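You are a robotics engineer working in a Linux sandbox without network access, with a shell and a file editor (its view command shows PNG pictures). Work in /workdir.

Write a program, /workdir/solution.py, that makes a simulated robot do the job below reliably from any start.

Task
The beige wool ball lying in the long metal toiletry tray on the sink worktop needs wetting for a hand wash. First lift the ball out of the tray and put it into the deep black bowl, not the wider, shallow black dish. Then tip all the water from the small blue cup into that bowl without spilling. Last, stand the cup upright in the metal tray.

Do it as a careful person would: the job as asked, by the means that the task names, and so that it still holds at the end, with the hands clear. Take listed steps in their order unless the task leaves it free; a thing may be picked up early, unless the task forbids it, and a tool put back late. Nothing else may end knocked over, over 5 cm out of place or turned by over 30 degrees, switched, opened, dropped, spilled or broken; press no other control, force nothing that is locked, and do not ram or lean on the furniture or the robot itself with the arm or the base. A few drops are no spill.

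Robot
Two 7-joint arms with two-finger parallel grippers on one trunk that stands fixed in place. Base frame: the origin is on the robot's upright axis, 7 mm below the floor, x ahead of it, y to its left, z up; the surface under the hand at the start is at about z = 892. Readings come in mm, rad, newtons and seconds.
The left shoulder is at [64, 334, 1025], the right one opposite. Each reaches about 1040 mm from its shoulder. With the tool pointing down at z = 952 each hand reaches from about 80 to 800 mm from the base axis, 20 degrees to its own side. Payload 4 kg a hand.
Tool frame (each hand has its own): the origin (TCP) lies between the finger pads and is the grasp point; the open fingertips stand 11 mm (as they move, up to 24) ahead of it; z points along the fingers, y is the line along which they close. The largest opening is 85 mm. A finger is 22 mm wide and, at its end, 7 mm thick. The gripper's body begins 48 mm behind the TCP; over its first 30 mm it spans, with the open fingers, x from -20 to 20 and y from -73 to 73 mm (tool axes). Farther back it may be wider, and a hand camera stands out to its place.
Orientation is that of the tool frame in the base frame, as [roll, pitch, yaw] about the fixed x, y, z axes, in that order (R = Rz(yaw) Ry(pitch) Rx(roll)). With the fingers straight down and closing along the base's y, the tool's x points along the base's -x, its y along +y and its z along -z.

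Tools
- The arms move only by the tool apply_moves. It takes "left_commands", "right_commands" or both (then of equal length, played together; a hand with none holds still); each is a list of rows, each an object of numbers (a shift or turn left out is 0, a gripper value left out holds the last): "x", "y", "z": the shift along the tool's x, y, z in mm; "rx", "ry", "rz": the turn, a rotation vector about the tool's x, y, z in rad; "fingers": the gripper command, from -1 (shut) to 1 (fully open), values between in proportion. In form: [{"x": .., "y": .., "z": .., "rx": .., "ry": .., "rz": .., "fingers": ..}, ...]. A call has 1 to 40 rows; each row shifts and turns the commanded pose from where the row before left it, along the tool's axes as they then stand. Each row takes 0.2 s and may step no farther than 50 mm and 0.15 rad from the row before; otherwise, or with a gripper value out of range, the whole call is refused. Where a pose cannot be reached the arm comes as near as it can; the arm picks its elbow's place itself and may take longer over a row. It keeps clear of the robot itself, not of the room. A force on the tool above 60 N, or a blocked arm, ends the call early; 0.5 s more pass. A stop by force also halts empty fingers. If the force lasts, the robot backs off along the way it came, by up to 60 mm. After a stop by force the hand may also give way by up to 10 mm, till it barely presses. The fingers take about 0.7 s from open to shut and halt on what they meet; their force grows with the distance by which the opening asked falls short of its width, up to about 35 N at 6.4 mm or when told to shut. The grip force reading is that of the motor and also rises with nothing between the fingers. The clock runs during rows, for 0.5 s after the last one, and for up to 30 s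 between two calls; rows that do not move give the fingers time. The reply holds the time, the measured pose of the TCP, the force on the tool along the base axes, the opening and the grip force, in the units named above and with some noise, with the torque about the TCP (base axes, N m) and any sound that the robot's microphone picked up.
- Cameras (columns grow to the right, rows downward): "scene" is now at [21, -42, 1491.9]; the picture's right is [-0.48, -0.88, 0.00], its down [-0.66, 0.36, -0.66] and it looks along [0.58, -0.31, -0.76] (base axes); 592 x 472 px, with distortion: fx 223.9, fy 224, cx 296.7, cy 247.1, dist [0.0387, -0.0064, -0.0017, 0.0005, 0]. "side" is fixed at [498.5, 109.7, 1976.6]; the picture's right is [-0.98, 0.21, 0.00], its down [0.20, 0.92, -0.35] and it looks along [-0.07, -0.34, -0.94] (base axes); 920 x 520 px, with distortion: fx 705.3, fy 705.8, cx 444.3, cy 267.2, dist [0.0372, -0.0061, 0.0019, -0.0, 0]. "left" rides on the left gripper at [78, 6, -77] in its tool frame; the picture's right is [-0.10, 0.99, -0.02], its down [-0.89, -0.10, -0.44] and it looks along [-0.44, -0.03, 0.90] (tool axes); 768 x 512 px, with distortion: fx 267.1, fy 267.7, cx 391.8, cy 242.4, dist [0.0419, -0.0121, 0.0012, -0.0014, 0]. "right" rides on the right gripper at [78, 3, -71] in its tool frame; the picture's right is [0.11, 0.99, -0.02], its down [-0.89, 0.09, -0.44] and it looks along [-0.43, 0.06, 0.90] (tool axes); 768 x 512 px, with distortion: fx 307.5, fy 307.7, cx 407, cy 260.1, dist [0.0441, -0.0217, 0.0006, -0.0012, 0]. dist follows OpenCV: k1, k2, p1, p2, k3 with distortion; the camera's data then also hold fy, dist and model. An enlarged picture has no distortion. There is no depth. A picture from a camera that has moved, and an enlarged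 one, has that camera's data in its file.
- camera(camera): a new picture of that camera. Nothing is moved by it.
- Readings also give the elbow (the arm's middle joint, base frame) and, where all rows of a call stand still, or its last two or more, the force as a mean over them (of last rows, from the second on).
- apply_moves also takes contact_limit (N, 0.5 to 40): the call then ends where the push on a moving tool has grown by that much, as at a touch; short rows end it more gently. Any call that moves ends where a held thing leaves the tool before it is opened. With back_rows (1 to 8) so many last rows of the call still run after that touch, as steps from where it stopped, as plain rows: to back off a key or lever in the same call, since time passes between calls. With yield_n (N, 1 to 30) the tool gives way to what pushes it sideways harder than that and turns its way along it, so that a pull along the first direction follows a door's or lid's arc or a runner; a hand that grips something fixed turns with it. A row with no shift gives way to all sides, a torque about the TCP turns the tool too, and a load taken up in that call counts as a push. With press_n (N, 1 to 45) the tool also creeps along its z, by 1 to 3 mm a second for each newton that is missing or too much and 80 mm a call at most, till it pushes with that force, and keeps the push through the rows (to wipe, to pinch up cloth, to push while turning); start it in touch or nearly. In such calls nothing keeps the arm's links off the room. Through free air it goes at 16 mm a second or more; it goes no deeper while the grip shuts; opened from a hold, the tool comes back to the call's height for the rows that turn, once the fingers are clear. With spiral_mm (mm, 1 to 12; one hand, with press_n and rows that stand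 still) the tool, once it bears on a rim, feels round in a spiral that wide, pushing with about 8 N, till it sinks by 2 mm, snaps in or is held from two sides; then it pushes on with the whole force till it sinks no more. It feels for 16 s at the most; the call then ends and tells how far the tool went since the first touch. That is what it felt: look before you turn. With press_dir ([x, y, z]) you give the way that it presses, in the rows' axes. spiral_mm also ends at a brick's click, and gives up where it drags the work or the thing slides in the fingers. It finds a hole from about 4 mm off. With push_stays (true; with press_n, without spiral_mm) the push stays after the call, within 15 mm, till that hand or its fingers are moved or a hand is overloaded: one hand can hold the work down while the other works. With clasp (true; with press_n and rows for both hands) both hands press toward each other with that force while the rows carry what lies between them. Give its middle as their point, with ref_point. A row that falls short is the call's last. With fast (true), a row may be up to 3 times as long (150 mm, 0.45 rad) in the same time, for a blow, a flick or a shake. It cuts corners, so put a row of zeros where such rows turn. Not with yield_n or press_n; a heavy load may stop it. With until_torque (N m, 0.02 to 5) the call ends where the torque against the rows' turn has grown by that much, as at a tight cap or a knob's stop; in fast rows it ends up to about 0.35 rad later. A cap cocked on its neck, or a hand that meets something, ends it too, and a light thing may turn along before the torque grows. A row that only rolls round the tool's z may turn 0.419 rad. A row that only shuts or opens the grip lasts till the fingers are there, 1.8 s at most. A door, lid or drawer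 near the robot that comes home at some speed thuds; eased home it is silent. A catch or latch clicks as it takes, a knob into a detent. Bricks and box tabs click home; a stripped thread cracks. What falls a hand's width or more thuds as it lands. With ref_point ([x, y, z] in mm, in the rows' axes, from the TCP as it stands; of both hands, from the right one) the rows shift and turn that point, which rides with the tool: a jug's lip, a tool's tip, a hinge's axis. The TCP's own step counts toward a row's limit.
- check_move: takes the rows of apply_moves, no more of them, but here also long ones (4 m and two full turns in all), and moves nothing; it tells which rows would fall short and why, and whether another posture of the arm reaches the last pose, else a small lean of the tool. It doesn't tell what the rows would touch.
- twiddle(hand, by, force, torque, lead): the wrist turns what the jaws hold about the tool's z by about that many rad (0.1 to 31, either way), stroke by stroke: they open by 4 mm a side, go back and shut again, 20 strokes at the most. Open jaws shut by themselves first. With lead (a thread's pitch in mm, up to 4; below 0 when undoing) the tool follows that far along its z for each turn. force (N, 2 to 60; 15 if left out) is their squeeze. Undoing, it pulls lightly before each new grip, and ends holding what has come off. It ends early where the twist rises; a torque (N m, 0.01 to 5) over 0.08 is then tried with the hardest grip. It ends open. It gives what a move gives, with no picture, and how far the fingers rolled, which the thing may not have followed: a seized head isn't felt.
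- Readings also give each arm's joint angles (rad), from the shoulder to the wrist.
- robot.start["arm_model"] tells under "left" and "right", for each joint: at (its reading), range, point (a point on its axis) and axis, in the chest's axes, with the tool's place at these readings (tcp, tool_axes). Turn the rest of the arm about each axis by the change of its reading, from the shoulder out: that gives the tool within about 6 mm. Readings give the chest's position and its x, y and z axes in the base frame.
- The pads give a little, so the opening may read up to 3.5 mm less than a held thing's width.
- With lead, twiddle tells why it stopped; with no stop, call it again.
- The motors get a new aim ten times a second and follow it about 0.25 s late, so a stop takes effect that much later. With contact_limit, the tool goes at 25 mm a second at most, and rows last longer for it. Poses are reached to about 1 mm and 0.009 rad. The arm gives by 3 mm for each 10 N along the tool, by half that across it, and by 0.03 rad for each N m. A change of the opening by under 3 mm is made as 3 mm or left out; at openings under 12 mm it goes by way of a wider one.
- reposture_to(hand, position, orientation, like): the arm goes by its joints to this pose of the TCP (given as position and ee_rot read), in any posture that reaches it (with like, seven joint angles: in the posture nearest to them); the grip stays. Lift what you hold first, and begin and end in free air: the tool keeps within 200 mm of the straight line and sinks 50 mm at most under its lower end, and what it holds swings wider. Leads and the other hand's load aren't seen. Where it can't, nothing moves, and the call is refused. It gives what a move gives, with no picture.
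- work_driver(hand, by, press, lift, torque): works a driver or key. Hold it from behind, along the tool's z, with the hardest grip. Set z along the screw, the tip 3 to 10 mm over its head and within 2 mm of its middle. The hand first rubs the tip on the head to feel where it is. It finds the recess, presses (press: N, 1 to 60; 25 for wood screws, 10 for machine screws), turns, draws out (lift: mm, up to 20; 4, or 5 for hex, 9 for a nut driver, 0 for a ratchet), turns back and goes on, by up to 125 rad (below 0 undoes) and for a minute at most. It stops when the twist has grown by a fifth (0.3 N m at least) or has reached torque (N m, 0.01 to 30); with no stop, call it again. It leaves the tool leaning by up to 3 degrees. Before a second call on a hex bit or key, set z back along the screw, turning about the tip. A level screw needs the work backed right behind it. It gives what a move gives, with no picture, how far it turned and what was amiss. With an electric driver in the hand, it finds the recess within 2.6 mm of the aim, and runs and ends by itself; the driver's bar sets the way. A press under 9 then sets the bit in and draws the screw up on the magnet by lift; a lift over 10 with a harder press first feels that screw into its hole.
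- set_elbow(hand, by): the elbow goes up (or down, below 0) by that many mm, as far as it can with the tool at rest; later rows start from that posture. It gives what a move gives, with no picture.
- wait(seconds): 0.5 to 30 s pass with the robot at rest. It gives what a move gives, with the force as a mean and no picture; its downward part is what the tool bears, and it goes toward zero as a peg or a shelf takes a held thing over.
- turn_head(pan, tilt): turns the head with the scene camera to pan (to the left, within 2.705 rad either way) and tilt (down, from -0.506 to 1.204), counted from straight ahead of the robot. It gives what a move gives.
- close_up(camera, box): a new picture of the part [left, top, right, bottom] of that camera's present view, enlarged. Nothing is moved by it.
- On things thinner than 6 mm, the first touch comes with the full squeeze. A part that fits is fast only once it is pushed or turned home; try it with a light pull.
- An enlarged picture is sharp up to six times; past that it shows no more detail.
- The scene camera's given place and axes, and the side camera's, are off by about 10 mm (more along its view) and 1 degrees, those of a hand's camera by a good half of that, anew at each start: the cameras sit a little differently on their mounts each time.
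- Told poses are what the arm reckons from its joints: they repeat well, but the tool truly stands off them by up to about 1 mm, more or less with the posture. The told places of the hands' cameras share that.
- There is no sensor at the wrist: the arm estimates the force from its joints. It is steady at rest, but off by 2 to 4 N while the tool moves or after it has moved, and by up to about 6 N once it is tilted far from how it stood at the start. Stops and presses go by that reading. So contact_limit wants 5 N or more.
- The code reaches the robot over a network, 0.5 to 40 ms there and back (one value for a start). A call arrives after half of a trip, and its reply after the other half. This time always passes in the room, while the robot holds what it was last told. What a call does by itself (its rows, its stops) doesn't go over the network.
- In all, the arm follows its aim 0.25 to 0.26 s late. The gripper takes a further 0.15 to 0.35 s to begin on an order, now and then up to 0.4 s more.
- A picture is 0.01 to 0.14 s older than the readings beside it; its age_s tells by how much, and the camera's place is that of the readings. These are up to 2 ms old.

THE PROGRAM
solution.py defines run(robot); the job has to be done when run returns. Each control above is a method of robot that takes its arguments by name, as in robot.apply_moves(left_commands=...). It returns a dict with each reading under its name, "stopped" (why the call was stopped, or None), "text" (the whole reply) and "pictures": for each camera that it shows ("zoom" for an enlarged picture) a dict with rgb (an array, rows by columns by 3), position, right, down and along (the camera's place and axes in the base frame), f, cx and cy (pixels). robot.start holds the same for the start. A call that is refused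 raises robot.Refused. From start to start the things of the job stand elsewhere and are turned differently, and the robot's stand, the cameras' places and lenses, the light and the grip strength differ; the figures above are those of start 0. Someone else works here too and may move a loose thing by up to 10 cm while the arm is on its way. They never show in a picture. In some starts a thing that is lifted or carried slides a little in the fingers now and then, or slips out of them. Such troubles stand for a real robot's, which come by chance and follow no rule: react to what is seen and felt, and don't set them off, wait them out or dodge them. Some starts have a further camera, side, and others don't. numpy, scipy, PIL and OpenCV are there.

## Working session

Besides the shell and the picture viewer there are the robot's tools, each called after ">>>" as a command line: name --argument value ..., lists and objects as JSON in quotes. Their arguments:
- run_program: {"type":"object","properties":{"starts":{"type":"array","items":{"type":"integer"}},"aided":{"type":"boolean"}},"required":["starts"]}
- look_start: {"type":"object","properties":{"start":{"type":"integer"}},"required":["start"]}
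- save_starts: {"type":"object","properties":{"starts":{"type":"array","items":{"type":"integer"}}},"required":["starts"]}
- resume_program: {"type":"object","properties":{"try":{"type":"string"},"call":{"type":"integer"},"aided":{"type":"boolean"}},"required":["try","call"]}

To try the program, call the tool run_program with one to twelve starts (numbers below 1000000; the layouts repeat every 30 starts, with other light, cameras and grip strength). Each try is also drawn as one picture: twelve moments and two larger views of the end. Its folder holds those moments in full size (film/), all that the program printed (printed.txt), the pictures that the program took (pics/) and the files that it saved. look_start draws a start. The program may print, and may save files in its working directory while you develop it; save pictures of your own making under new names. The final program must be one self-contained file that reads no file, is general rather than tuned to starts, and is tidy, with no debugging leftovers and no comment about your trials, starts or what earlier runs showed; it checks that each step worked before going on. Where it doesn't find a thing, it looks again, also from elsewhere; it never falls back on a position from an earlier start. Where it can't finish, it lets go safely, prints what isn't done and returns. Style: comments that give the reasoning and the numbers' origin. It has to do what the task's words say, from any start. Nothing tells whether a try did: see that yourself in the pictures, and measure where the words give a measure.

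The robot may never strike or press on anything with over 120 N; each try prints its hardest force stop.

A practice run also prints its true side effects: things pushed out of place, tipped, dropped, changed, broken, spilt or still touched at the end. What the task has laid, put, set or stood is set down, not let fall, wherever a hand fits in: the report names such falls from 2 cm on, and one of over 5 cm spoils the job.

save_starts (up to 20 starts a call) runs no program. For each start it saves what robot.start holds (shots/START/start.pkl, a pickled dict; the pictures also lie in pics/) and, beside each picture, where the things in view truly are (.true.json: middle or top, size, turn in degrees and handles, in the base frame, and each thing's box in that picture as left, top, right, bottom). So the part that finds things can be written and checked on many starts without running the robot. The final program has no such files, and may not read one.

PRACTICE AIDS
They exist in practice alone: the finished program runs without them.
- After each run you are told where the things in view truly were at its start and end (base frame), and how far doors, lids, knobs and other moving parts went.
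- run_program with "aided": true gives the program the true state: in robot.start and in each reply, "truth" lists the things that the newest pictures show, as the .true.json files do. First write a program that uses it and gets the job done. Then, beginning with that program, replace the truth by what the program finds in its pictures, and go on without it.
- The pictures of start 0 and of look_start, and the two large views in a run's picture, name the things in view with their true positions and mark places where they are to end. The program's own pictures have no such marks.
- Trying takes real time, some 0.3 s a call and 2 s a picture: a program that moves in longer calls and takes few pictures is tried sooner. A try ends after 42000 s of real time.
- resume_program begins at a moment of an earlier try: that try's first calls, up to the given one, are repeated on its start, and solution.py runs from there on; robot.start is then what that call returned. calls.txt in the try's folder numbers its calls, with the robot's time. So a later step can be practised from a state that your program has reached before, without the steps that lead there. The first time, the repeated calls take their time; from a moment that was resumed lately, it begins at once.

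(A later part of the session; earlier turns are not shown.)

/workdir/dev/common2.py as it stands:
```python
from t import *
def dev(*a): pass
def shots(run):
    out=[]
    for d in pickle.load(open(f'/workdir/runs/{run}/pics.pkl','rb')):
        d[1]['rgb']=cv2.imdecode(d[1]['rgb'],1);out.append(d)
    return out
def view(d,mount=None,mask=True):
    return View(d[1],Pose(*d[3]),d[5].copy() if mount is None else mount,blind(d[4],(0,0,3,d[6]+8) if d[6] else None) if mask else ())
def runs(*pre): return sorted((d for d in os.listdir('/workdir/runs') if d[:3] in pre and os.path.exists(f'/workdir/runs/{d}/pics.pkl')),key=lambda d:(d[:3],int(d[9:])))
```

```bash
cd /workdir/dev; cat src/a_motion.py; cat src/pourtest2.py; cat src/z_dev.py; cat sp.py
```

```text
"""Wets the wool ball: ball into the deep bowl, the cup's water after it, the cup into the tray.

The right hand does the job and its camera does all the seeing. Things are found by fitting their
outlines to pictures from several sides, and are looked for again just before the hand gets to
them. Lengths are in mm in the base frame; headings and tilts are in degrees.
"""
import itertools
from collections import namedtuple
from contextlib import suppress

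import cv2
import numpy as np
from scipy.ndimage import map_coordinates, maximum_filter
from scipy.spatial.transform import Rotation

UP = np.array([0.0, 0.0, 1.0])
OPEN = 85.0  # the largest opening of the fingers
FLOOR = 3.5  # the floors of tray and bowl lie so far above the worktop
STEP = 10.0  # between the places at which a thing is sought
MOVED = 120  # the reach of that search, since someone may move a thing by 10 cm
STANDING = (STEP, STEP, 0, 0, 5)  # the slack in x, y, z, size and heading of a known thing
BONUS = 0.15  # to the score of a thing where it is expected, since it may be partly hidden there
NEAR_REACHES = (32, 16, 8, 4, 3)  # pixels in which the held cup's edge is sought; 3 are 1 mm
LOOSE = 10.0  # so much wider than a thing the fingers open to let it go
CUP_TILT = 55  # flat enough to pour by rolling the wrist, steep enough to keep it off the worktop
CUP_SQUEEZE = 9.0  # the fingers reach their full force at 6.4 mm
GENTLE = 15  # mm a row (75 mm/s) with a full cup, so that the water doesn't slop

Pose = namedtuple("Pose", "p R")  # place of the TCP; the tool's axes as columns


class Trouble(Exception):
    """A step did not work; the message says what was seen or felt."""


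# ---------------------------------------------------------------- geometry

def norm(v):
    return np.linalg.norm(v, axis=-1)


def unit(v):
    v = np.asarray(v, float)
    return v / np.maximum(norm(v), 1e-9)[..., None]


def turn(rotation_vector):
    return Rotation.from_rotvec(rotation_vector).as_matrix()


def turn_of(matrix):
    return Rotation.from_matrix(matrix).as_rotvec()


def level(heading):
    """The level unit vector so many degrees to the left of straight ahead."""
    angle = np.radians(heading)
    return np.stack([np.cos(angle), np.sin(angle), np.zeros_like(angle)], -1)


def heading_of(v):
    return np.degrees(np.arctan2(v[1], v[0]))


def at_height(p, z):
    return np.array([p[0], p[1], z])


def aim(heading, tilt):
    """Tool axes with the fingers swung from straight down by `tilt` degrees toward `heading`.

    They close along a level line, and the hand's camera is on the upper side.
    """
    s, c = np.sin(np.radians(tilt)), np.cos(np.radians(tilt))
    x, z = c * level(heading) + s * UP, s * level(heading) - c * UP
    return np.column_stack([x, np.cross(z, x), z])


def shifted(pose, back=0.0, up=0.0):
    """The pose drawn back along its fingers and raised."""
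    return Pose(pose.p - back * pose.R[:, 2] + up * UP, pose.R)


def between(a, b, share):
    return Pose(a.p + share * (b.p - a.p), a.R @ turn(share * turn_of(a.R.T @ b.R)))


def span(a, b):
    """The size of a move in mm; a turn counts with a row's limits, 50 mm to 0.15 rad."""
    return max(norm(b.p - a.p), norm(turn_of(a.R.T @ b.R)) * 50 / 0.15)


def off_line(points, corners):
    """Distance of points from the line that runs straight from corner to corner."""
    distances = []
    for start, way in zip(corners, np.diff(corners, axis=0)):
        share = np.clip((points - start) @ way / (way @ way), 0, 1)
        distances.append(norm(points - start - share[..., None] * way))
    return np.min(distances, 0)


# ---------------------------------------------------------------- the arm

# The open hand as spheres (x, y, z, radius) in the tool frame, from the gripper's data and from
# its outline as the other hand's camera shows it. On both sides: the fingertip's corners, pad,
# knuckle, links, palm, the block under the base and the housing on the wrist. On the axis: base
# and wrist. Last, the hand's camera.
HAND = np.array(
    [(x, side * y, z, r) for side in (-1, 1) for x, y, z, r in (
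        (-6, 46, 9, 7), (6, 46, 9, 7), (0, 46, -12, 12), (0, 59, -40, 14), (0, 59, -62, 13),
        (0, 57, -85, 13), (0, 30, -62, 20), (-45, 8, -96, 14), (-45, 8, -112, 14),
        (60, 28, -157, 21))]
    + [(0, 0, z, 40) for z in range(-125, -320, -38)] + [(82, 0, -96, 26)], float)


def hand_spheres(opening):
    """The hand's spheres with the fingers (all that is ahead of the palm) at this opening."""
    spheres = HAND.copy()
    spheres[:, 1] -= np.sign(HAND[:, 1]) * (HAND[:, 2] > -48) * (OPEN - opening) / 2
    return spheres


class Arm:
    """One arm: its kinematics, a chooser of safe paths, and checked moves."""

    def __init__(self, robot, hand, reply):
        self.robot, self.hand, self.reply = robot, hand, reply
        model = robot.start["arm_model"][hand]
        chest, axes = np.array(robot.start["chest position"]), np.array(robot.start["chest axes"])
        self.q0 = np.array(model["at"])
        self.low, self.high = np.array(model["range"]).T
        self.points = chest + np.array(model["point"]) @ axes
        self.axes = unit(np.array(model["axis"]) @ axes)
        self.tool = Pose(chest + np.array(model["tcp"]) @ axes,
                         (np.array(model["tool_axes"]) @ axes).T)

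    def reading(self, name):
        return np.array(self.reply[f"{self.hand}_{name}"], float)

    @property
    def pose(self):
        return Pose(self.reading("position"),
                    Rotation.from_euler("xyz", self.reading("ee_rot")).as_matrix())

    @property
    def grips(self):
        return self.reading("finger_force") > 1  # empty fingers read 0.1 N, the soft ball 4

    def forward(self, q):
        """Tool poses, joint places and joint axes for rows of joint angles."""
        R, shift = np.tile(np.eye(3), (len(q), 1, 1)), np.zeros((len(q), 3))
        places, axes = [], []
        for point, axis, angle in zip(self.points, self.axes, (q - self.q0).T):
            places.append(R @ point + shift)
            axes.append(R @ axis)
            R = R @ turn(angle[:, None] * axis)
            shift = places[-1] - R @ point
        tool = Pose(R @ self.tool.p + shift, R @ self.tool.R)
        return tool, np.stack(places, 1), np.stack(axes, 1)

    def inverse(self, q, goal, rounds):
        """Joint angles for the goal with the least change from q, which is how the arm moves."""
        lever = 300.0  # mm from wrist to TCP: makes shifts and turns comparable
        for _ in range(rounds):
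            tool, places, axes = self.forward(q)
            miss = np.hstack([(goal.p - tool.p) / lever, turn_of(goal.R @ tool.R.swapaxes(1, 2))])
            J = np.concatenate([np.cross(axes, tool.p[:, None] - places) / lever, axes], 2)
            step = J @ np.linalg.solve(J.swapaxes(1, 2) @ J + 1e-4 * np.eye(6), miss[..., None])
            step = step[..., 0] / np.maximum(1, np.abs(step).max(1) / 0.3)
            q = np.clip(q + step, self.low, self.high)
        return q

    def rate(self, paths, obstacles, opening):
        """Cost of each path (equally many poses, from where the hand is); inf if it won't do.

        The arm is led along them in thought. Nearness to an obstacle or to a joint's end costs,
        and so does travel of the joints, which shoots up where the wrist is nearly straight.
        An obstacle is a pair: its distance from given points, and the room wanted round it.
        """
        q = np.tile(self.reading("joint angles"), (len(paths), 1))
        paths = [[self.pose] + list(path) for path in paths]
        room = np.full((len(obstacles), len(q)), np.inf)
        play, miss, travel = np.full(len(q), np.inf), np.zeros(len(q)), np.zeros(len(q))
        along = np.linspace(0, 1, 7)[:, None]
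        hand = hand_spheres(opening)
        radii = np.r_[hand[:, 3], [50] * 2 * len(along)]  # the links are under 100 mm thick
        for k in range(1, len(paths[0])):
            a, b = (Pose(*map(np.array, zip(*(path[i] for path in paths)))) for i in (k - 1, k))
            swing = turn_of(a.R.swapaxes(1, 2) @ b.R)
            steps = int(max(span(path[k - 1], path[k]) for path in paths) / 25) + 1
            for share in np.arange(1, steps + 1) / steps:
                goal = Pose(a.p + share * (b.p - a.p), a.R @ turn(share * swing))
                before, q = q, self.inverse(q, goal, 2)
                tool, places, _ = self.forward(q)
                spheres = np.hstack(
                    [tool.p[:, None] + hand[:, :3] @ tool.R.swapaxes(1, 2)]
                    + [places[:, [j]] * (1 - along) + places[:, [j + 2]] * along for j in (1, 3)])
                for i, (distance, _) in enumerate(obstacles):
                    room[i] = np.minimum(room[i], (distance(spheres) - radii).min(1))
                play = np.minimum(play, np.minimum(q - self.low, self.high - q).min(1))
                miss = np.maximum(miss, norm(tool.p - goal.p))
                travel += norm(q - before)
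        wanted = np.array([[wanted] for _, wanted in obstacles])
        cost = (16 * (np.maximum(0, 1 - room / wanted) ** 2).sum(0)
                + 8 * np.maximum(0, 1 - play / 0.25) ** 2 + 0.2 * travel)
        self.debug = room, play, miss, travel  #DEV
        return np.where((miss < 3) & (room.min(0) > 0), cost, np.inf)

    def choose(self, options, obstacles, opening=OPEN):
        """The best path of options (extra cost, path)."""
        extra, paths = zip(*options)
        cost = self.rate(paths, obstacles, opening) + extra
        if not np.isfinite(cost.min()):
            raise Trouble("there is no clear way for the arm")
        i = int(np.argmin(cost)); z = paths[i][min(4, len(paths[i]) - 1)].R[:, 2]  #DEV
        dev(f"  plan: #{i} of {np.isfinite(cost).sum()}/{len(cost)} cost {cost[i]:.1f} head {heading_of(z):.0f} tilt {np.degrees(np.arccos(-z[2])):.0f} room", self.debug[0][:, i].round(), "play %.2f miss %.1f travel %.1f" % tuple(d[i] for d in self.debug[1:]))  #DEV
        return paths[int(np.argmin(cost))]

    def rows(self, rows, **options):
        self.reply = self.robot.apply_moves(**{f"{self.hand}_commands": rows}, **options)
        return self.reply["stopped"]

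    def follow(self, path, pace=40.0, touch=None):
        """Moves through the poses at up to `pace` mm a row, easing in and out.

        With `touch` (N) the move may end at a contact, and tells whether it did.
        """
        path = [self.pose] + list(path)
        marks = np.cumsum([0] + [span(a, b) + 1e-6 for a, b in zip(path, path[1:])])
        # The speed grows over the first three rows and fades over the last three.
        count = int(marks[-1] / pace) + 4
        speeds = np.minimum(np.minimum(np.arange(count), np.arange(count)[::-1]) + 0.5, 3)
        stations = np.interp(np.cumsum(speeds) / speeds.sum() * marks[-1], marks, range(len(path)))
        rows, last = [], path[0]
        for station in stations:
            k = min(int(station), len(path) - 2)
            pose = between(path[k], path[k + 1], station - k)
            step = np.r_[last.R.T @ (pose.p - last.p), turn_of(last.R.T @ pose.R)]
            rows.append(dict(zip(("x", "y", "z", "rx", "ry", "rz"), step.tolist())))
            last = pose
        options = {"contact_limit": touch} if touch else {}
        for first in range(0, len(rows), 40):  # a call takes 40 rows at most
            stopped = self.rows(rows[first:first + 40], **options)
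            if stopped and touch:
                return True
            if stopped:
                raise Trouble(f"a move was stopped: {stopped}")
        if span(self.pose, path[-1]) > 15:
            raise Trouble("the arm fell short of its aim")
        return False

    def fingers(self, opening):
        """Drives the fingers to an opening in mm; the still row lets them settle."""
        # Nearly open is made fully open, since a later change by under 3 mm might be left out.
        command = 1.0 if opening > OPEN - 4 else float(2 * opening / OPEN - 1)
        self.rows([{"fingers": command}] * 2)

    def raise_elbow(self):
        """Moves of the hand let the elbow drift sideways; this puts it back on top."""
        self.reply = self.robot.set_elbow(hand=self.hand, by=300)

    def reposture(self, pose):
        """Goes to the pose by the joints, into the posture with elbow up and wrist bent down."""
        swing = np.radians(heading_of(pose.p - 300 * pose.R[:, 2] - self.points[1]))
        seed = np.array([[swing * np.sign(self.axes[0, 2]), 0.3, 0, 1.5, 0, 1.2, 0]])
        self.reply = self.robot.reposture_to(
            hand=self.hand, position=pose.p.tolist(),
            orientation=Rotation.from_matrix(pose.R).as_euler("xyz").tolist(),
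            like=self.inverse(seed, pose, 40)[0].tolist())
        if self.reply["stopped"]:
            raise Trouble(f"a move was stopped: {self.reply['stopped']}")


def from_truth(job):
    S=job.scene;T={}
    for c in ('scene','right'): T.update({t['name']:t for t in job.robot.camera(camera=c)['truth']})
    S.top=T[NAMES['bowl']]['foot_top_z'][0]
    for C in (Cup,Bowl,Ball):
        t=T[NAMES[C.NAME]];r=np.mean(t['size'][:2])/2;setattr(S,C.NAME,C(np.r_[t['centre'][:2],S.top if C is Bowl else t['centre'][2]-C.HEIGHT*r/2,r],[]))
    job.hold=(S.cup.foot-job.arm.pose.p)@job.arm.pose.R
def shots(job,tag):
    arm,S=job.arm,job.scene;o=[]
    arm.follow([Pose(S.bowl.mouth+150*UP-150*level(-45),aim(-45,CUP_TILT))],GENTLE);arm.rows([{}]*2)
    p=job.robot.camera(camera='right')['pictures']['right'];o.append(p)
    u=View(p,arm.pose,np.zeros(6)).project(S.bowl.foot)
    for i,j in itertools.product((-1,0),(-1,0)):
        x,y=u+(i*190,j*150+15);o.append(job.robot.close_up(camera='right',box=[int(a) for a in (x,y,x+190,y+150)])['pictures']['zoom'])
    pickle.dump((o,S.bowl.numbers),open(tag+'.pkl','wb'))
def run(robot):
    job=Job(robot);arm,S=job.arm,job.scene;from_truth(job);h=round(heading_of(arm.pose.R[:,2]));here=arm.pose
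    shots(job,'before');arm.follow([here],GENTLE)
    _,(stop,over,*poses)=min(((c,w) for c,w in ways_to_pour(S,job.hold) if span(here,w[0])<25),key=lambda a:a[0])
    print(INFO[tuple(poses[0].p)])
    arm.follow([stop,over],GENTLE);arm.follow(poses[:1],GENTLE)
    tip(job,poses)
    arm.follow([shifted(pose,up=15) for pose in poses[::-1]]+[over,stop],48)
    robot.camera(camera='right');shots(job,'after')
def tip(job,poses):
    job.arm.follow(poses[1:],45);job.arm.rows([{}]*3)


import pickle, sys, time, traceback
np.set_printoptions(precision=2,suppress=True,linewidth=200)
LOG=[];INFO={};PICS=[];TRUTH={}
NAMES=dict(ball='wool dryer ball',bowl='black bowl',cup='detergent cup',tray='silver tray')
def dev(*a): LOG.append(' '.join(map(str,a)))
_look,_run,_insist,_track,_letgo=Job.look,run,Job.insist,Scene.track,Job.let_go
class Spy:
    def __init__(s,r): s.r=r
    def __getattr__(s,n): return getattr(s.r,n)
    def camera(s,**k):
        s.last=s.r.camera(**k);TRUTH.update({t['name']:t for t in s.last.get('truth',[])});return s.last
def look(self,past_hand=True):
    v=_look(self,past_hand);arm=self.arm;p=dict(self.robot.last['pictures']['right']);p['rgb']=cv2.imencode('.png',p['rgb'])[1]
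    names=[f.name for f in traceback.extract_stack()];tag='.'.join(names[len(names)-names[::-1].index('insist'):-1])
    PICS.append((tag,p,dict(TRUTH),tuple(arm.pose),float(arm.reading('width')),v.mount.copy(),self.load and self.load.size,{n:getattr(self.scene,n) and getattr(self.scene,n).numbers.copy() for n in NAMES}))
    dev(len(PICS)-1,tag,arm.reply['time'],'w',arm.reading('width'),arm.reading('finger_force'),'F',arm.reading('contact_force'),'p',arm.pose.p.round())
    return v
def err(t):
    T=TRUTH.get(NAMES[t.NAME])
    return T and (t.centre-T['centre']).round(1)
def track(self,thing,*a,**k):
    _track(self,thing,*a,**k);LOG[-1]+=f' err {err(thing)}'
def insist(self,step):
    t=time.process_time();ok=_insist(self,step);S=self.scene
    dev('==',step.__name__,ok,'t',self.arm.reply['time'],'cpu %.1f'%(time.process_time()-t),'top',S.top)
    if step.__name__=="survey" and ok and PICS: dev('  ',*[f'{n} {t.numbers.round(1)} {t.score:.2f} {err(t)}' for n in NAMES for t in [getattr(S,n)]])
    return ok
def let_go(self): dev('TROUBLE',sys.exc_info()[1]);_letgo(self)
Job.look,Job.insist,Scene.track,Job.let_go=look,insist,track,let_go
def run(robot):
    try: _run(Spy(robot))
    finally:
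        if PICS: pickle.dump(PICS,open('pics.pkl','wb'));open('log.txt','w').write('\n'.join(LOG)+'\n')
from common2 import *
def ortho(o,B,z=0,half=220,k=3):
    g=np.arange(-half,half,1/k);P=np.stack([B[0]-g[:,None]+0*g,B[1]-g+0*g[:,None],np.full((len(g),len(g)),B[2]+z)],-1)
    out=np.zeros(P.shape,np.uint8)
    for p in o:
        v=View(p,None,np.zeros(6));u=np.nan_to_num(v.project(P),nan=-9).astype(np.float32);h,w=p['rgb'].shape[:2]
        m=(u[...,0]>=0)&(u[...,1]>=0)&(u[...,0]<w-1)&(u[...,1]<h-1);out[m]=cv2.remap(p['rgb'],u[...,0],u[...,1],cv2.INTER_LINEAR)[m]
    return out[...,::-1]
def pair(run):
    return [ortho(*pickle.load(open(f'/workdir/runs/{run}/{t}.pkl','rb'))) for t in('before','after')]
if __name__=='__main__':
    a,b=pair(sys.argv[1]);cv2.imwrite('z.png',b)
```

```bash
cd /workdir/dev; cat src/b_sight.py src/c_things.py src/d_scene.py
```

```text
# ---------------------------------------------------------------- seeing

class View:
    """A picture of the hand's camera, as maps in which each thing stands out from its ground.

    The maps are made of logarithms, so their steps don't depend on exposure or colour cast.
    `blind` lists spheres in the tool frame that block the view: the fingers and their load.
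    """

    def __init__(self, picture, tool, mount, blind=()):
        self.tool, self.mount = tool, mount
        self.told = Pose(np.array(picture["position"]),
                         np.column_stack([picture[axis] for axis in ("right", "down", "along")]))
        self.focal = np.array([picture["f"], picture.get("fy", picture["f"])])
        self.middle = np.array([picture["cx"], picture["cy"]])
        self.lens = np.array(picture.get("dist", np.zeros(5)))
        # Adding 12 grey levels keeps the grain of black things small.
        logs = np.log(cv2.GaussianBlur(picture["rgb"].astype(np.float32), (0, 0), 1.0) + 12)
        self.whole = logs.mean(2)
        for *centre, radius in blind:
            edge = self.project(horizon(tool.p + tool.R @ centre, radius, self.eye.p, 24))
            cv2.fillConvexPoly(logs, np.int32(edge[np.isfinite(edge[:, 0])]), (np.nan,) * 3)
        light, warm = logs.mean(2), logs[..., 0] - logs[..., 2]
        # Most of what is bright is the cream of worktop and sink. The ball is up to 0.3 warmer
        # than that, the yellow toiletries far more, so warmth beyond 0.3 counts against beige.
        warm -= np.median(warm[light > np.nanmedian(light)])
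        beige = light + np.minimum(warm, 0.9 - 2 * warm)
        self.maps = {"dark": -light, "blue": -warm, "beige": beige}

    @property
    def eye(self):
        """Where the camera truly is: the told place, shifted and turned by its mount's error."""
        return Pose(self.told.p + self.told.R @ self.mount[:3], self.told.R @ turn(self.mount[3:]))

    def project(self, points):
        """Pixels of points, by OpenCV's lens model; NaN for those beside or behind the camera."""
        eye = self.eye
        x, y, z = np.moveaxis((points - eye.p) @ eye.R, -1, 0)
        z = np.where(z > 0.45 * np.hypot(x, y), z, np.nan)
        x, y = x / z, y / z
        k1, k2, p1, p2, k3 = self.lens
        r = x * x + y * y
        stretch = 1 + r * (k1 + r * (k2 + r * k3)) + 2 * (p1 * y + p2 * x)
        return np.stack([x * stretch + p2 * r, y * stretch + p1 * r], -1) * self.focal + self.middle


def circle(count):
    return level(np.arange(count) * 360 / count)


def horizon(centre, radius, eye, count):
    """The outline of spheres as seen from the eye, anticlockwise."""
    radius = np.asarray(radius)[..., None]
    toward, share = unit(eye - centre), np.minimum(radius / norm(eye - centre)[..., None], 1)
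    across = unit(np.cross(toward, (1, 0, 0))) * radius * np.sqrt(1 - share ** 2)
    axes = np.stack([across, np.cross(toward, across)], -2)
    return (centre + radius * share * toward)[..., None, :] + circle(count)[:, :2] @ axes


def read(image, pixels):
    """The map's values at these pixels; NaN where it shows nothing."""
    places = np.nan_to_num([pixels[..., 1], pixels[..., 0]], nan=-9)
    return map_coordinates(image, places, order=1, cval=np.nan)


def outward(pixels):
    """The normals of an outline that runs anticlockwise in the picture."""
    return unit(np.gradient(pixels, axis=-2))[..., ::-1] * (-1, 1)


def fall(image, pixels, reach, shift=0):
    """By how much the map falls outward across outlines (moved out by `shift`) within a reach."""
    normals = outward(pixels)
    return (read(image, pixels + (shift - reach) * normals)
            - read(image, pixels + (shift + reach) * normals))


def fit(outlines, start, slack, reaches=(8, 5, 3, 2)):
    """Changes numbers till the outlines that they give lie on edges of the pictures.

    outlines(numbers) lists (map, pixels, full contrast); slack is how far each number may be
    off. Each round seeks the steepest fall of the map across the outline, within a reach in
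    pixels; faint edges and those that disagree with the rest count little.
    """
    def traced(change):
        return np.vstack([pixels for _, pixels, _ in outlines(start + slack * change)])

    change, units = np.zeros(len(start)), np.eye(len(start))
    for reach in reaches:
        ticks = np.linspace(-reach, reach, 21)
        gaps, trust, normals = [], [], []
        for image, pixels, full in outlines(start + slack * change):
            normals.append(outward(pixels))
            falls = fall(image, pixels, 1.5, ticks[:, None, None])
            gaps.append(ticks[falls.argmax(0)])
            trust.append(np.clip(2 * np.nan_to_num(falls.max(0)) / full, 0, 1) ** 2)
        gaps, trust, normals = map(np.concatenate, (gaps, trust, normals))
        nudged = np.array([traced(change + 0.01 * one) for one in units])
        slopes = np.nan_to_num(((nudged - traced(change)) * normals).sum(2) / 0.01)
        step = np.zeros(len(start))
        for spread in np.linspace(1, 0.25, 8) * reach:
            weighed = slopes * trust / (1 + ((gaps - step @ slopes) / spread) ** 2)
            step = np.linalg.solve(weighed @ slopes.T + units, weighed @ gaps - change)
        change += step
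    return start + slack * change


def grid(*axes):
    """All combinations of the axes' values, one in each row."""
    return np.stack(np.meshgrid(*axes, indexing="ij"), -1).reshape(-1, len(axes))


def around(middle, reach):
    return middle + np.arange(-reach, reach + 1, STEP)


# ---------------------------------------------------------------- the things

class Thing:
    """A thing of the job, known by its outline, with the views that show it where it now is.

    Its numbers are x, y and z of its foot and its size; its other measures are given as shares of
    that size. A kind of thing names the MAP on which it is higher than its ground, the step that
    counts as FULL contrast there, and the score above which it is CLEAR: about midway between
    those of the thing itself and of look-alikes.
    """

    RAISED = 0.0  # of its foot above the worktop

    def __init__(self, numbers, views):
        self.numbers, self.views = numbers, list(views)

    @property
    def foot(self):
        return self.numbers[:3].copy()

    @property
    def size(self):
        return self.numbers[3]

    @property
    def height(self):
        return self.HEIGHT * self.size

    @property
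    def centre(self):
        return self.foot + self.height / 2 * UP

    @property
    def score(self):
        return self.scores(self.numbers[None], self.views)[0]

    def checked(self, bonus=0.0):
        if self.score + bonus < self.CLEAR:
            raise Trouble(f"the {self.NAME} is not to be seen")
        return self

    @classmethod
    def trace(cls, numbers, view, count=64):
        return view.maps[cls.MAP], view.project(cls.outline(numbers, view.eye.p, count)), cls.FULL

    @classmethod
    def edges(cls, candidates, view, blur):
        """The contrast at each point of the candidates' outlines, if they may be `blur` mm off."""
        image, pixels, _ = cls.trace(candidates, view, 24 if blur else 64)
        reach = 2 + blur * view.focal[0] / norm(candidates[:, :3] - view.eye.p)
        return fall(image, pixels, reach[:, None, None])

    @classmethod
    def scores(cls, candidates, views, blur=0):
        """The share of each candidate's outline that shows; a few hidden parts don't count."""
        edges = np.hstack([cls.edges(candidates, view, blur) for view in views])
        count = np.maximum(np.isfinite(edges).sum(1), 0.7 * edges.shape[1] / np.sqrt(len(views)))
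        return np.nansum(np.clip(edges / cls.FULL, 0, 1), 1) / count

    @classmethod
    def fitted(cls, views, start, slack, **options):
        return cls(fit(lambda numbers: [cls.trace(numbers, view) for view in views],
                       start, slack[:len(start)], **options), views)

    @classmethod
    def find(cls, views, candidates, slack):
        """Fits the five most promising candidates to the views, and gives the best."""
        scores = np.concatenate([cls.scores(candidates[first:first + 5000], views, STEP / 2)
                                 for first in range(0, len(candidates), 5000)])
        fits = []
        for _ in range(5):
            start = candidates[scores.argmax()]
            scores[norm(candidates[:, :2] - start[:2]) < 1.5 * STEP] = -1
            fits.append(cls.fitted(views, start, slack))
        cls.last = np.array([f.score for f in fits]), np.array([f.numbers for f in fits])  #DEV
        return max(fits, key=lambda thing: thing.score)


class Cup(Thing):
    """Its size is the rim's radius; about 68 mm across at the rim, 64 at the base and 30 high."""

    NAME, MAP, FULL, CLEAR = "cup", "blue", 0.5, 0.55
    HEIGHT, BASE = 0.89, 0.94

    @classmethod
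    def outline(cls, numbers, eye, count):
        foot, size, out = numbers[..., None, :3], numbers[..., None, 3:], circle(count)
        rim, base = foot + size * (out + cls.HEIGHT * UP), foot + size * cls.BASE * out
        facing = ((eye - rim) * (cls.HEIGHT * out - (1 - cls.BASE) * UP)).sum(-1) > 0
        return np.where(facing[..., None], base, rim)  # the wall shows where it faces the eye

    def bareness(self, view):
        """Water looks grey, the bare floor deep blue and darker: this is then some 0.7 higher."""
        def ring(name, share):
            points = self.foot + share * (self.size * circle(48) + self.height * UP)
            return np.nanmedian(read(view.maps[name], view.project(points)))

        return ring("blue", 0.45) + ring("dark", 0.45) - ring("dark", 0.94)


class Bowl(Thing):
    """Its size is the rim's radius; about 180 mm across and 83 high, unlike the shallow dish.

    The outline is the rim alone, since the glossy outside mirrors the bright worktop.
    """

    NAME, MAP, FULL, CLEAR = "bowl", "dark", 0.6, 0.35
    HEIGHT = 0.92
    # The inside from the middle to the rim's outer edge: radius and height.
    PROFILE = np.array(
        [(0, 0.05), (0.5, 0.05), (0.72, 0.2), (0.87, 0.5), (0.97, HEIGHT), (1.03, HEIGHT)])

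    @classmethod
    def outline(cls, numbers, eye, count):
        return numbers[..., None, :3] + numbers[..., None, 3:] * (circle(count) + cls.HEIGHT * UP)

    @property
    def mouth(self):
        return self.foot + self.height * UP

    def distance(self, points):
        offsets = points - self.foot
        section = np.stack([norm(offsets[..., :2]), offsets[..., 2]], -1)
        return off_line(section, self.size * self.PROFILE)

    def holds(self, thing):
        return norm((thing.foot - self.foot)[:2]) < 0.7 * self.size


class Ball(Thing):
    """Its size is its radius; it is about as wide as the cup, and a little flat where it lies."""

    NAME, MAP, FULL, CLEAR = "ball", "beige", 0.2, 0.5
    HEIGHT, RAISED = 1.94, FLOOR

    @classmethod
    def outline(cls, numbers, eye, count):
        centre = numbers[..., :3] + cls.HEIGHT / 2 * numbers[..., 3:] * UP
        return horizon(centre, numbers[..., 3], eye, count)

    @classmethod
    def edges(cls, candidates, view, blur):
        """On the bare worktop its edge is faint, but it is sharp, and the wool inside is even."""
        if blur:
            return super().edges(candidates, view, blur)
        image, pixels, _ = cls.trace(candidates, view)
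        return 3 * (fall(image, pixels, 2) - np.abs(fall(image, pixels, 2, -4)))


class Tray(Thing):
    """Its size is its length; about 275 by 106 mm, with the rim's edge 20 above the worktop.

    It lies along the wall. Toiletries stand in its right half; a fifth number is the heading
    toward the left, free end.
    """

    NAME, MAP, FULL, CLEAR = "tray", "dark", 0.5, 0.5
    WIDTH, HEIGHT = 0.387, 0.075

    @classmethod
    def outline(cls, numbers, eye, count):
        """The rim round the free part, with less of the front, which mirrors the worktop."""
        corners = np.array([(-0.4, -1), (1, -1), (1, 1), (0.2, 1)]) * (0.5, cls.WIDTH / 2)
        shares = (np.arange(count)[:, None] + 0.5) * 3 / count
        along, across = (np.interp(shares, range(4), values) for values in corners.T)
        foot, size, heading = numbers[..., None, :3], numbers[..., None, 3:4], numbers[..., 4:]
        rim = along * level(heading) + across * level(heading + 90) + cls.HEIGHT * UP
        return foot + size * rim

    @classmethod
    def edges(cls, candidates, view, blur):
        """Its polished rim is both dark and bright, so the contrast is always taken well apart.

        The long sides alone would fit anywhere along it, so they count only with the free end.
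        """
        edges = super().edges(candidates, view, STEP / 2)
        free_end = np.nan_to_num(np.split(edges, 3, axis=1)[1])
        return np.minimum(edges, 2 * np.median(free_end, 1, keepdims=True))

    @property
    def axes(self):
        """Toward the free end and away from the wall, as columns."""
        return level(self.numbers[4] + np.array([0, 90])).T

    def holds(self, cup):
        room = self.size / 2 * np.array([1, self.WIDTH]) - cup.BASE * cup.size
        return all(np.abs((cup.foot - self.foot) @ self.axes) < room)


def fingertips():
    """The outlines of the open pads in the tool frame, where the camera sees past them.

    From the gripper's data: 22 mm wide, 11 ahead of the TCP; the upper corner is chamfered.
    """
    corners = np.array([(-11, 0, -20), (-11, 0, 11), (8.3, 0, 11), (8.3, 6, 11)]) + (0, OPEN / 2, 0)
    line = np.vstack([np.linspace(a, b, count, endpoint=False)
                      for a, b, count in zip(corners, corners[1:], (24, 16, 12))])
    return np.array([line * (1, -1, 1), line[::-1]])


class Scene:
    """What the right hand's camera has shown of the worktop and the things on it."""

    def __init__(self):
        self.mount = np.zeros(6)  # the camera's shift and turn on its bracket; all views share it
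        self.fingers = self.top = self.cup = self.bowl = self.ball = self.tray = self.cord = None
        self.earlier = []  # things as seen before they were moved: they still tell of the worktop

    def take_in(self, views):
        """Finds everything in views past the open hand from several sides."""
        self.find_fingers(views)
        # Only the cup is blue, so it is sought in all of the right arm's reach and at all heights
        # of a worktop. It tells the others' level and, roughly, their sizes.
        places = np.arange(150, 1050, STEP), np.arange(-550, 100, STEP)
        cups = grid(*places, np.arange(810, 1050, 15), 35)
        self.cup = Cup.find(views, cups, (STEP, STEP, 20, 3)).checked()
        self.top, size = self.cup.numbers[2:]
        bowls = grid(*places, self.top, size * np.array([2.5, 2.66, 2.8]))
        self.bowl = Bowl.find(views, bowls, (STEP, STEP, 3, 6)).checked()
        balls = grid(*places, self.top + FLOOR, size)
        self.ball = Ball.find(views, balls, (STEP, STEP, 5, 2)).checked()
        self.adjust()
        # The ball lies in the tray's free half, and the last view is the one that faces it.
        (x, y, _), length = self.ball.foot, 8.17 * self.cup.size
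        trays = grid(around(x, 50), around(y - length / 4, 60), self.top, length, range(65, 116, 5))
        self.tray = Tray.find(views[-1:], trays, STANDING).checked()
        self.cord = self.find_cord(views)

    def find_fingers(self, views):
        """The fingers show how far the camera is off its told place: by up to some 20 mm."""
        view = views[0]
        dark = -np.max([view.whole for view in views], 0)  # only they are dark in every view
        tips = view.tool.p + fingertips() @ view.tool.R.T
        self.mount[:] = 0
        shifts = grid(np.arange(-12, 13, 1.5), np.arange(-12, 13, 1.5), np.arange(-27, 28, 3))
        pixels = view.project(tips - (shifts @ view.told.R.T)[:, None, None])
        contrast = np.minimum(np.nan_to_num(fall(dark, pixels, 3)), 0.8).mean(2)
        best = contrast.sum(1).argmax()
        dev("fingers", contrast[best], shifts[best])  #DEV
        if contrast[best].min() < 0.35:  # half of what a finger has against the worktop
            raise Trouble("the fingers don't stand out in the pictures")
        self.mount[:3] = shifts[best]
        self.fingers = lambda: [(dark, pixels, 0.5) for pixels in view.project(tips)]

    def find_cord(self, views):
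        """Points of the hair dryer's cord, which rises from the worktop's front right corner.

        It is the sagging line that is thin and dark in all views, sought coarsely and then ever
        more finely round the best ones. Its numbers are its x and y at 200 mm above the worktop,
        their change over the next 200 mm, and its bend.
        """
        def points(lines, heights):
            powers = (heights[:, None] / 200 - 1) ** np.arange(3)
            places = powers @ lines.reshape(-1, 3, 2) @ np.eye(2, 3)
            return places + (self.top + heights[:, None]) * UP

        thin = [np.minimum(cv2.morphologyEx(view.whole, cv2.MORPH_BLACKHAT, np.ones((13, 13))), 0.5)
                * np.isfinite(view.maps["dark"]) for view in views]
        lines = grid(range(300, 640, 12), range(-520, -200, 12), range(140, 200, 12),
                     range(-80, 10, 12), -18, 0)
        for blur, step in ((7, 4), (3, 2), (3, 2), (1, 1), (1, 0)):  # in pixels and in mm
            along = points(lines, np.linspace(30, 400, 24))
            scores = sum(np.nansum(read(maximum_filter(image, blur), view.project(along)), 1)
                         for image, view in zip(thin, views))
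            best = lines[np.argsort(-scores)[:50]]
            lines = (best[:, None] + step * grid(*[(-1, 0, 1)] * 5, 0)).reshape(-1, 6)
        dev("cord", best[0], scores.max())  #DEV
        return points(best, np.linspace(0, 500, 6))[0]

    def adjust(self):
        """Fits the camera's mount, the worktop's height and the round things to all views."""
        things = self.earlier + [self.cup, self.bowl, self.ball]

        def outlines(numbers):
            self.mount[:], self.top = numbers[:6], numbers[6]
            traces = self.fingers()
            for thing, (x, y, size) in zip(things, numbers[7:].reshape(-1, 3)):
                thing.numbers = np.array([x, y, self.top + thing.RAISED, size])
                traces += [thing.trace(thing.numbers, view) for view in thing.views]
            return traces

        start = np.hstack([self.mount, self.top] + [thing.numbers[[0, 1, 3]] for thing in things])
        slack = [4, 4, 4, 0.008, 0.008, 0.008, 10] + [5, 5, 2] * len(things)
        outlines(fit(outlines, start, slack, (5, 3, 2, 2)))

    def displace(self, thing, foot):
        """Notes that a thing is no longer where its views show it."""
        if thing.views and thing is not self.tray:
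            self.earlier.append(type(thing)(thing.numbers, thing.views))
        thing.numbers, thing.views = np.r_[foot, thing.numbers[3:]], []

    def seek(self, thing, views, reach=MOVED):
        """The best fit of a standing thing: at its last place, unless another is far better."""
        (x, y, _, *shape), z = thing.numbers, self.top + thing.RAISED
        stayed = thing.fitted(views, np.array([x, y, z, *shape]), STANDING)
        moved = thing.find(views, grid(around(x, reach), around(y, reach), z, *shape), STANDING)
        dev(f"  track {thing.NAME} stayed {stayed.score:.2f}", (stayed.numbers - thing.numbers).round(1), f"moved {moved.score:.2f}", (moved.numbers - thing.numbers).round(1), "false %.2f" % max([0] + list(thing.last[0][norm(thing.last[1][:, :2] - stayed.numbers[:2]) > 15])))  #DEV
        return moved.checked() if moved.score > stayed.score + BONUS else stayed

    def track(self, thing, views, reach=MOVED):
        """Finds a standing thing anew, and fits it to all views that show it where it now is."""
        found = self.seek(thing, views, reach).checked(BONUS)
        if norm(found.foot - thing.foot) > 6:  # more than two sightings of it differ
            self.displace(thing, found.foot)
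        thing.views += views
        thing.numbers = thing.fitted(thing.views, found.numbers, STANDING).numbers
```

```bash
cd /workdir/runs; ls 040_start8 040_start8/film 041_start8; cat 040_start8/log.txt | cut -c1-220 | tail -60; sed -n 40,75p 040_start8/calls.txt | cut -c1-200; cat 041_start8/printed.txt; cat /workdir/dev/c21.py
```

```text
040_start8:
calls.txt
film
film.png
log.txt
pics
pics.pkl
printed.txt
solution.py

040_start8/film:
00_0s.png
01_17s.png
02_23s.png
03_43s.png
04_57s.png
05_63s.png
06_76s.png
07_81s.png
08_96s.png
09_110s.png
10_117s.png
11_128s.png

041_start8:
after.pkl
before.pkl
calls.txt
film
film.png
pics
printed.txt
solution.py
2 survey.look_round 23.2 w 85.2 0.1 F [-0.2  2.1 -0.8] p [ 410. -129. 1210.]
3 survey.look_round 25.8 w 85.2 0.1 F [-0.8  3.1 -2.6] p [ 440. -150. 1220.]
4 survey.look_round 28.0 w 85.2 0.0 F [0.8 5.4 0.2] p [ 555.  -35. 1190.]
5 survey.look_round 30.0 w 85.2 0.0 F [-0.1  2.9 -1. ] p [ 525.   15. 1191.]
6 survey.look_round 32.4 w 85.2 0.1 F [-0.3  2.7 -0.9] p [ 600.  -80. 1199.]
fingers [0.7  0.61] [-3. -6.  9.]
cord [ 464 -294  181  -27  -22    0] 25.532625
== survey True t 32.4 cpu 10.2 top 971.7879528688761
   ball [876.5 -67.5 975.3  36.9] 0.85 [ 3.5 -0.5 -1.9] bowl [ 563.9 -137.6  971.8   99.3] 0.78 [ 0.9  0.4 -0.5] cup [ 347.3 -123.5  971.8   36.9] 0.95 [ 0.3  0.5 -0.8] tray [ 900.2 -143.9  971.8  301.4   97.1] 0.81 [ 4.
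  plan: #67 of 23/96 cost 0.3 head -10 tilt 45 room [ 85.  27.  57. 103. 257. 180. 139.] play 0.46 miss 0.0 travel 1.6
7 move_ball.pick_up.approach 45.6 w 85.2 0.1 F [-0.2  3.5 -0.5] p [ 828.  -58. 1132.]
  track ball stayed 0.90 [-2.2 -1.6  0.   0. ] moved 0.90 [-2.2 -1.6  0.   0. ] false 0.43 err [ 3.  -0.8 -1.9]
  plan: #0 of 1/1 cost 0.1 head -10 tilt 45 room [ 84.  26.  57. 103. 265. 325. 140.] play 0.47 miss 0.0 travel 0.4
8 move_ball.pick_up 47.4 w 85.2 0.0 F [0.6 1.8 0.1] p [ 842.  -62. 1064.]
  track ball stayed 0.93 [-1.7 -1.2  0.   0. ] moved 0.93 [-1.7 -1.2  0.   0. ] false 0.31 err [ 2.  -1.5 -1.9]
  plan: #174 of 116/288 cost 1.9 head -60 tilt 36 room [ 14.  42. 107. 141. 227. 181.] play 0.20 miss 0.0 travel 2.1
9 move_ball.approach 60.6 w 43.2 19.9 F [ 0.7  1.7 -2.9] p [ 514.  -54. 1130.]
  track bowl stayed 0.93 [0.  0.2 0.  0. ] moved 0.93 [0.  0.2 0.  0. ] false 0.21 err [ 0.4  0.2 -0.1]
  plan: #30 of 29/36 cost 1.6 head -60 tilt 36 room [ 14.  88. 337. 157. 227. 180.] play 0.20 miss 0.0 travel 0.7
10 move_ball.mind_bowl 63.0 w 43.2 20.7 F [ 0.4  2.5 -0.3] p [ 553. -121. 1084.]
  track bowl stayed 0.84 [ 0.7 -0.9  0.   0. ] moved 0.84 [ 0.7 -0.9  0.   0. ] false 0.19
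11 move_ball 66.7 w 43.2 20.2 F [ 1.3  2.5 -0.7] p [ 578. -163. 1020.]
   down [-0.2 -0.3 -0. ] ball rel [-0.4  0.3  6.4] over floor 3.3538499455179362
12 move_ball 72.7 w 84.9 0.0 F [-0.8  2.3 -0.8] p [ 514.  -52. 1130.]
  track bowl stayed 0.91 [ 0.1 -0.3  0.   0. ] moved 0.91 [ 0.1 -0.3  0.   0. ] false 0.20 err [ 0.4  0.1 -0.1]
  track ball stayed 1.00 [  5.5 -16.2  -1.7   0. ] moved 1.00 [  5.5 -16.3  -1.7   0. ] false 0.36 err [ 0.8 -1.4 -3.4]
== move_ball True t 72.7 cpu 2.6 top 972.2760731332664
  plan: #7 of 8/12 cost 0.7 head -40 tilt 55 room [ 49. 199. 386. 122.  91.  65.] play 0.19 miss 0.0 travel 1.7
13 pour.pick_up.approach 76.1 w 84.9 0.0 F [-0.3  4.6 -0.9] p [ 318. -100. 1129.]
  track cup stayed 0.99 [0.3 0.5 0.  0. ] moved 0.99 [0.3 0.5 0.  0. ] false 0.14 err [ 0.   0.3 -0.4]
  plan: #0 of 1/1 cost 0.1 head -40 tilt 55 room [ 97. 335. 574. 123.  90.  64.] play 0.27 miss 0.0 travel 0.6
14 pour.pick_up 78.0 w 84.9 0.0 F [-1.   1.3 -3.6] p [ 329. -108. 1040.]
  track cup stayed 0.97 [0.5 0.3 0.  0. ] moved 0.97 [0.5 0.3 0.  0. ] false 0.09 err [ 0.2  0.4 -0.4]
15 pour.pick_up 82.9 w 74.4 34.6 F [0.9 3.7 0.2] p [ 344. -121.  997.]
16 pour.pick_up.check_hold 84.7 w 74.4 35.1 F [-0.3  2.9 -1.9] p [ 344. -120. 1022.]
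  in hand [ 0.   0.  -0.6] bare -0.26
  plan: #72 of 48/84 cost -0.8 head -15 tilt 55 room [ 10. 103. 327. 129. 113.  82.] play 0.36 miss 0.0 travel 6.1
17 pour.approach.check_hold 89.9 w 74.4 34.9 F [ 0.   1.8 -2.5] p [ 409.  -96. 1119.]
  in hand [-1.5  0.9  3.5] bare 0.26
18 pour.approach 89.9 w 74.4 34.9 F [ 0.   1.8 -2.5] p [ 409.  -96. 1119.]
  track bowl stayed 0.68 [-1.2 -0.1  0.   0. ] moved 0.68 [-1.2 -0.1  0.   0. ] false 0.21 err [0.5 0.2 0.2]
  plan: #0 of 12/12 cost -0.9 head -15 tilt 46 room [  9.  88. 318. 142. 135. 111.] play 0.57 miss 0.0 travel 5.2
   drop inside beside [-22.  30.  42.]
19 pour.mind_bowl 93.7 w 74.4 34.5 F [ 0.8  2.9 -1.8] p [ 560. -116. 1118.]
  track bowl stayed 0.70 [ 0.9 -0.8  0.   0. ] moved 0.70 [ 0.9 -0.8  0.   0. ] false 0.17
20 pour.check_hold 110.0 w 73.5 42.2 F [-0.6  1.6 -2.6] p [ 410.  -97. 1119.]
  in hand [-0.7 -0.  -0.2] bare 1.14
== pour True t 110.0 cpu 2.5 top 972.6508416544413
  plan: #5 of 8/13 cost 0.5 head -15 tilt 55 room [ 43.  32.  44. 122. 133.  98.] play 0.57 miss 0.0 travel 2.3
21 stand_cup.approach.check_hold 113.7 w 73.5 41.4 F [ 0.3  2.4 -0.8] p [ 659.   -7. 1123.]
  in hand [-0.8  0.  -0.3] bare 1.26
22 stand_cup.approach 113.7 w 73.5 41.4 F [ 0.3  2.4 -0.8] p [ 659.   -7. 1123.]
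  track tray stayed 0.59 [-4.  -1.1  0.9  0.   1.5] moved 0.66 [-3.8 -0.8  0.9  0.   1.1] false 0.42 err [ 2.1 -1.7  2. ]
  plan: #0 of 1/1 cost 0.2 head -15 tilt 55 room [ 46.  32.  44. 125. 197. 134.] play 0.68 miss 0.0 travel 1.1
23 stand_cup.check_hold 119.9 w 73.5 41.9 F [ 0.5  1.7 -0.2] p [ 884.  -69. 1004.]
  in hand [-0.6 -0.2  0.1] bare 1.36
24 stand_cup 124.9 w 85.2 0.0 F [-0.4  2.2 -1.3] p [ 820.  -52. 1112.]
  track cup stayed 0.76 [  1.2  -4.5 -10.5   0. ] moved 0.76 [  1.2  -4.5 -10.5   0. ] false 0.33 err [ 2.7 -5.2 -4.4]
== stand_cup True t 124.9 cpu 0.7 top 972.6508416544413
== step_back True t 127.8 cpu 0.0 top 972.6508416544413
40 73.7 s set_elbow
41 76.1 s apply_moves
42 76.1 s camera
43 78.0 s apply_moves
44 78.0 s camera
45 81.4 s apply_moves
46 82.9 s apply_moves
47 82.9 s camera
48 84.7 s apply_moves
49 84.7 s camera
50 89.9 s apply_moves
51 89.9 s camera
52 90.0 s camera
53 93.7 s apply_moves
54 93.7 s camera
55 95.7 s apply_moves
56 102.0 s apply_moves
57 103.1 s apply_moves
58 110.0 s apply_moves
59 110.0 s camera
60 110.9 s set_elbow
61 113.7 s apply_moves
62 113.7 s camera
63 113.8 s camera
64 117.2 s apply_moves
65 119.9 s apply_moves
66 119.9 s camera
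67 121.5 s apply_moves
68 124.0 s apply_moves
69 124.9 s apply_moves
70 124.9 s camera
71 127.8 s apply_moves
[-15.  33.  44.]
from common2 import *
ims=[];names=[]
for run in runs(*sys.argv[1:]):
    D=shots(run);k=[k for k,d in enumerate(D) if d[0]=='pour.check_hold']
    if not k: continue
    d=D[k[0]];T=d[2];c=view(d).project(np.array(T[BOWL]['centre'])+30*UP);ims.append(crop(show(d[1]['rgb']),c,300));names.append(run)
    P=D[k[0]-1][2]
    print(run,'R %.0f'%(np.mean(T[BOWL]['size'][:2])/2),'ball off',np.subtract(P[BALL]['centre'],P[BOWL]['centre']),'tilt',P[BALL]['tilt'],'->',np.subtract(T[BALL]['centre'],P[BALL]['centre']),T[BALL]['yaw']-P[BALL]['yaw'],'bowl',np.subtract(T[BOWL]['centre'],P[BOWL]['centre']),T[BOWL]['yaw']-P[BOWL]['yaw'],T[BOWL]['tilt'],'h %.0f'%heading_of(d[3][1][:,2]))
mont(ims,6,330,names=names)
```

```bash
cd /workdir/dev; cat common2.py; cat mont.py; python3 sp.py 041_start8; ls /workdir/runs/041_start8/pics
```

```text
from t import *
def dev(*a): pass
def shots(run):
    out=[]
    for d in pickle.load(open(f'/workdir/runs/{run}/pics.pkl','rb')):
        d[1]['rgb']=cv2.imdecode(d[1]['rgb'],1);out.append(d)
    return out
def view(d,mount=None,mask=True):
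    return View(d[1],Pose(*d[3]),d[5].copy() if mount is None else mount,blind(d[4],(0,0,3,d[6]+8) if d[6] else None) if mask else ())
def runs(*pre): return sorted((d for d in os.listdir('/workdir/runs') if d[:3] in pre and os.path.exists(f'/workdir/runs/{d}/pics.pkl')),key=lambda d:(d[:3],int(d[9:])))
import sys,cv2,glob,numpy as np,os
def mont(ims,cols=3,w=600,out='/workdir/dev/z.png',names=None):
    h=int(w*2/3);o=[]
    for k,im in enumerate(ims):
        f=min(w/im.shape[1],h/im.shape[0]);r=cv2.resize(im,None,fx=f,fy=f,interpolation=cv2.INTER_AREA if f<1 else cv2.INTER_CUBIC)[:h,:w]
        if r.ndim==2: r=np.dstack([r]*3)
        c=np.zeros((h,w,3),np.uint8);c[:r.shape[0],:r.shape[1]]=r
        if names: cv2.putText(c,str(names[k]),(5,18),0,0.55,(0,255,255),1)
        o.append(c)
    while len(o)%cols:o.append(np.zeros_like(o[0]))
    cv2.imwrite(out,np.vstack([np.hstack(o[k:k+cols]) for k in range(0,len(o),cols)]))
if __name__=='__main__':
    fs=sys.argv[3:]
    mont([cv2.imread(f) for f in fs],int(sys.argv[1]),int(sys.argv[2]),names=[f.split('/')[-3][4:]+' '+os.path.basename(f)[:-4] for f in fs])
065_right.json
065_right.png
066_scene.json
066_scene.png
067_right.json
067_right.png
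070_right.json
070_right.png
071_zoom.json
071_zoom.png
072_zoom.json
072_zoom.png
073_zoom.json
073_zoom.png
074_zoom.json
074_zoom.png
084_right.json
084_right.png
087_right.json
087_right.png
088_zoom.json
088_zoom.png
089_zoom.json
089_zoom.png
090_zoom.json
090_zoom.png
091_zoom.json
091_zoom.png
```

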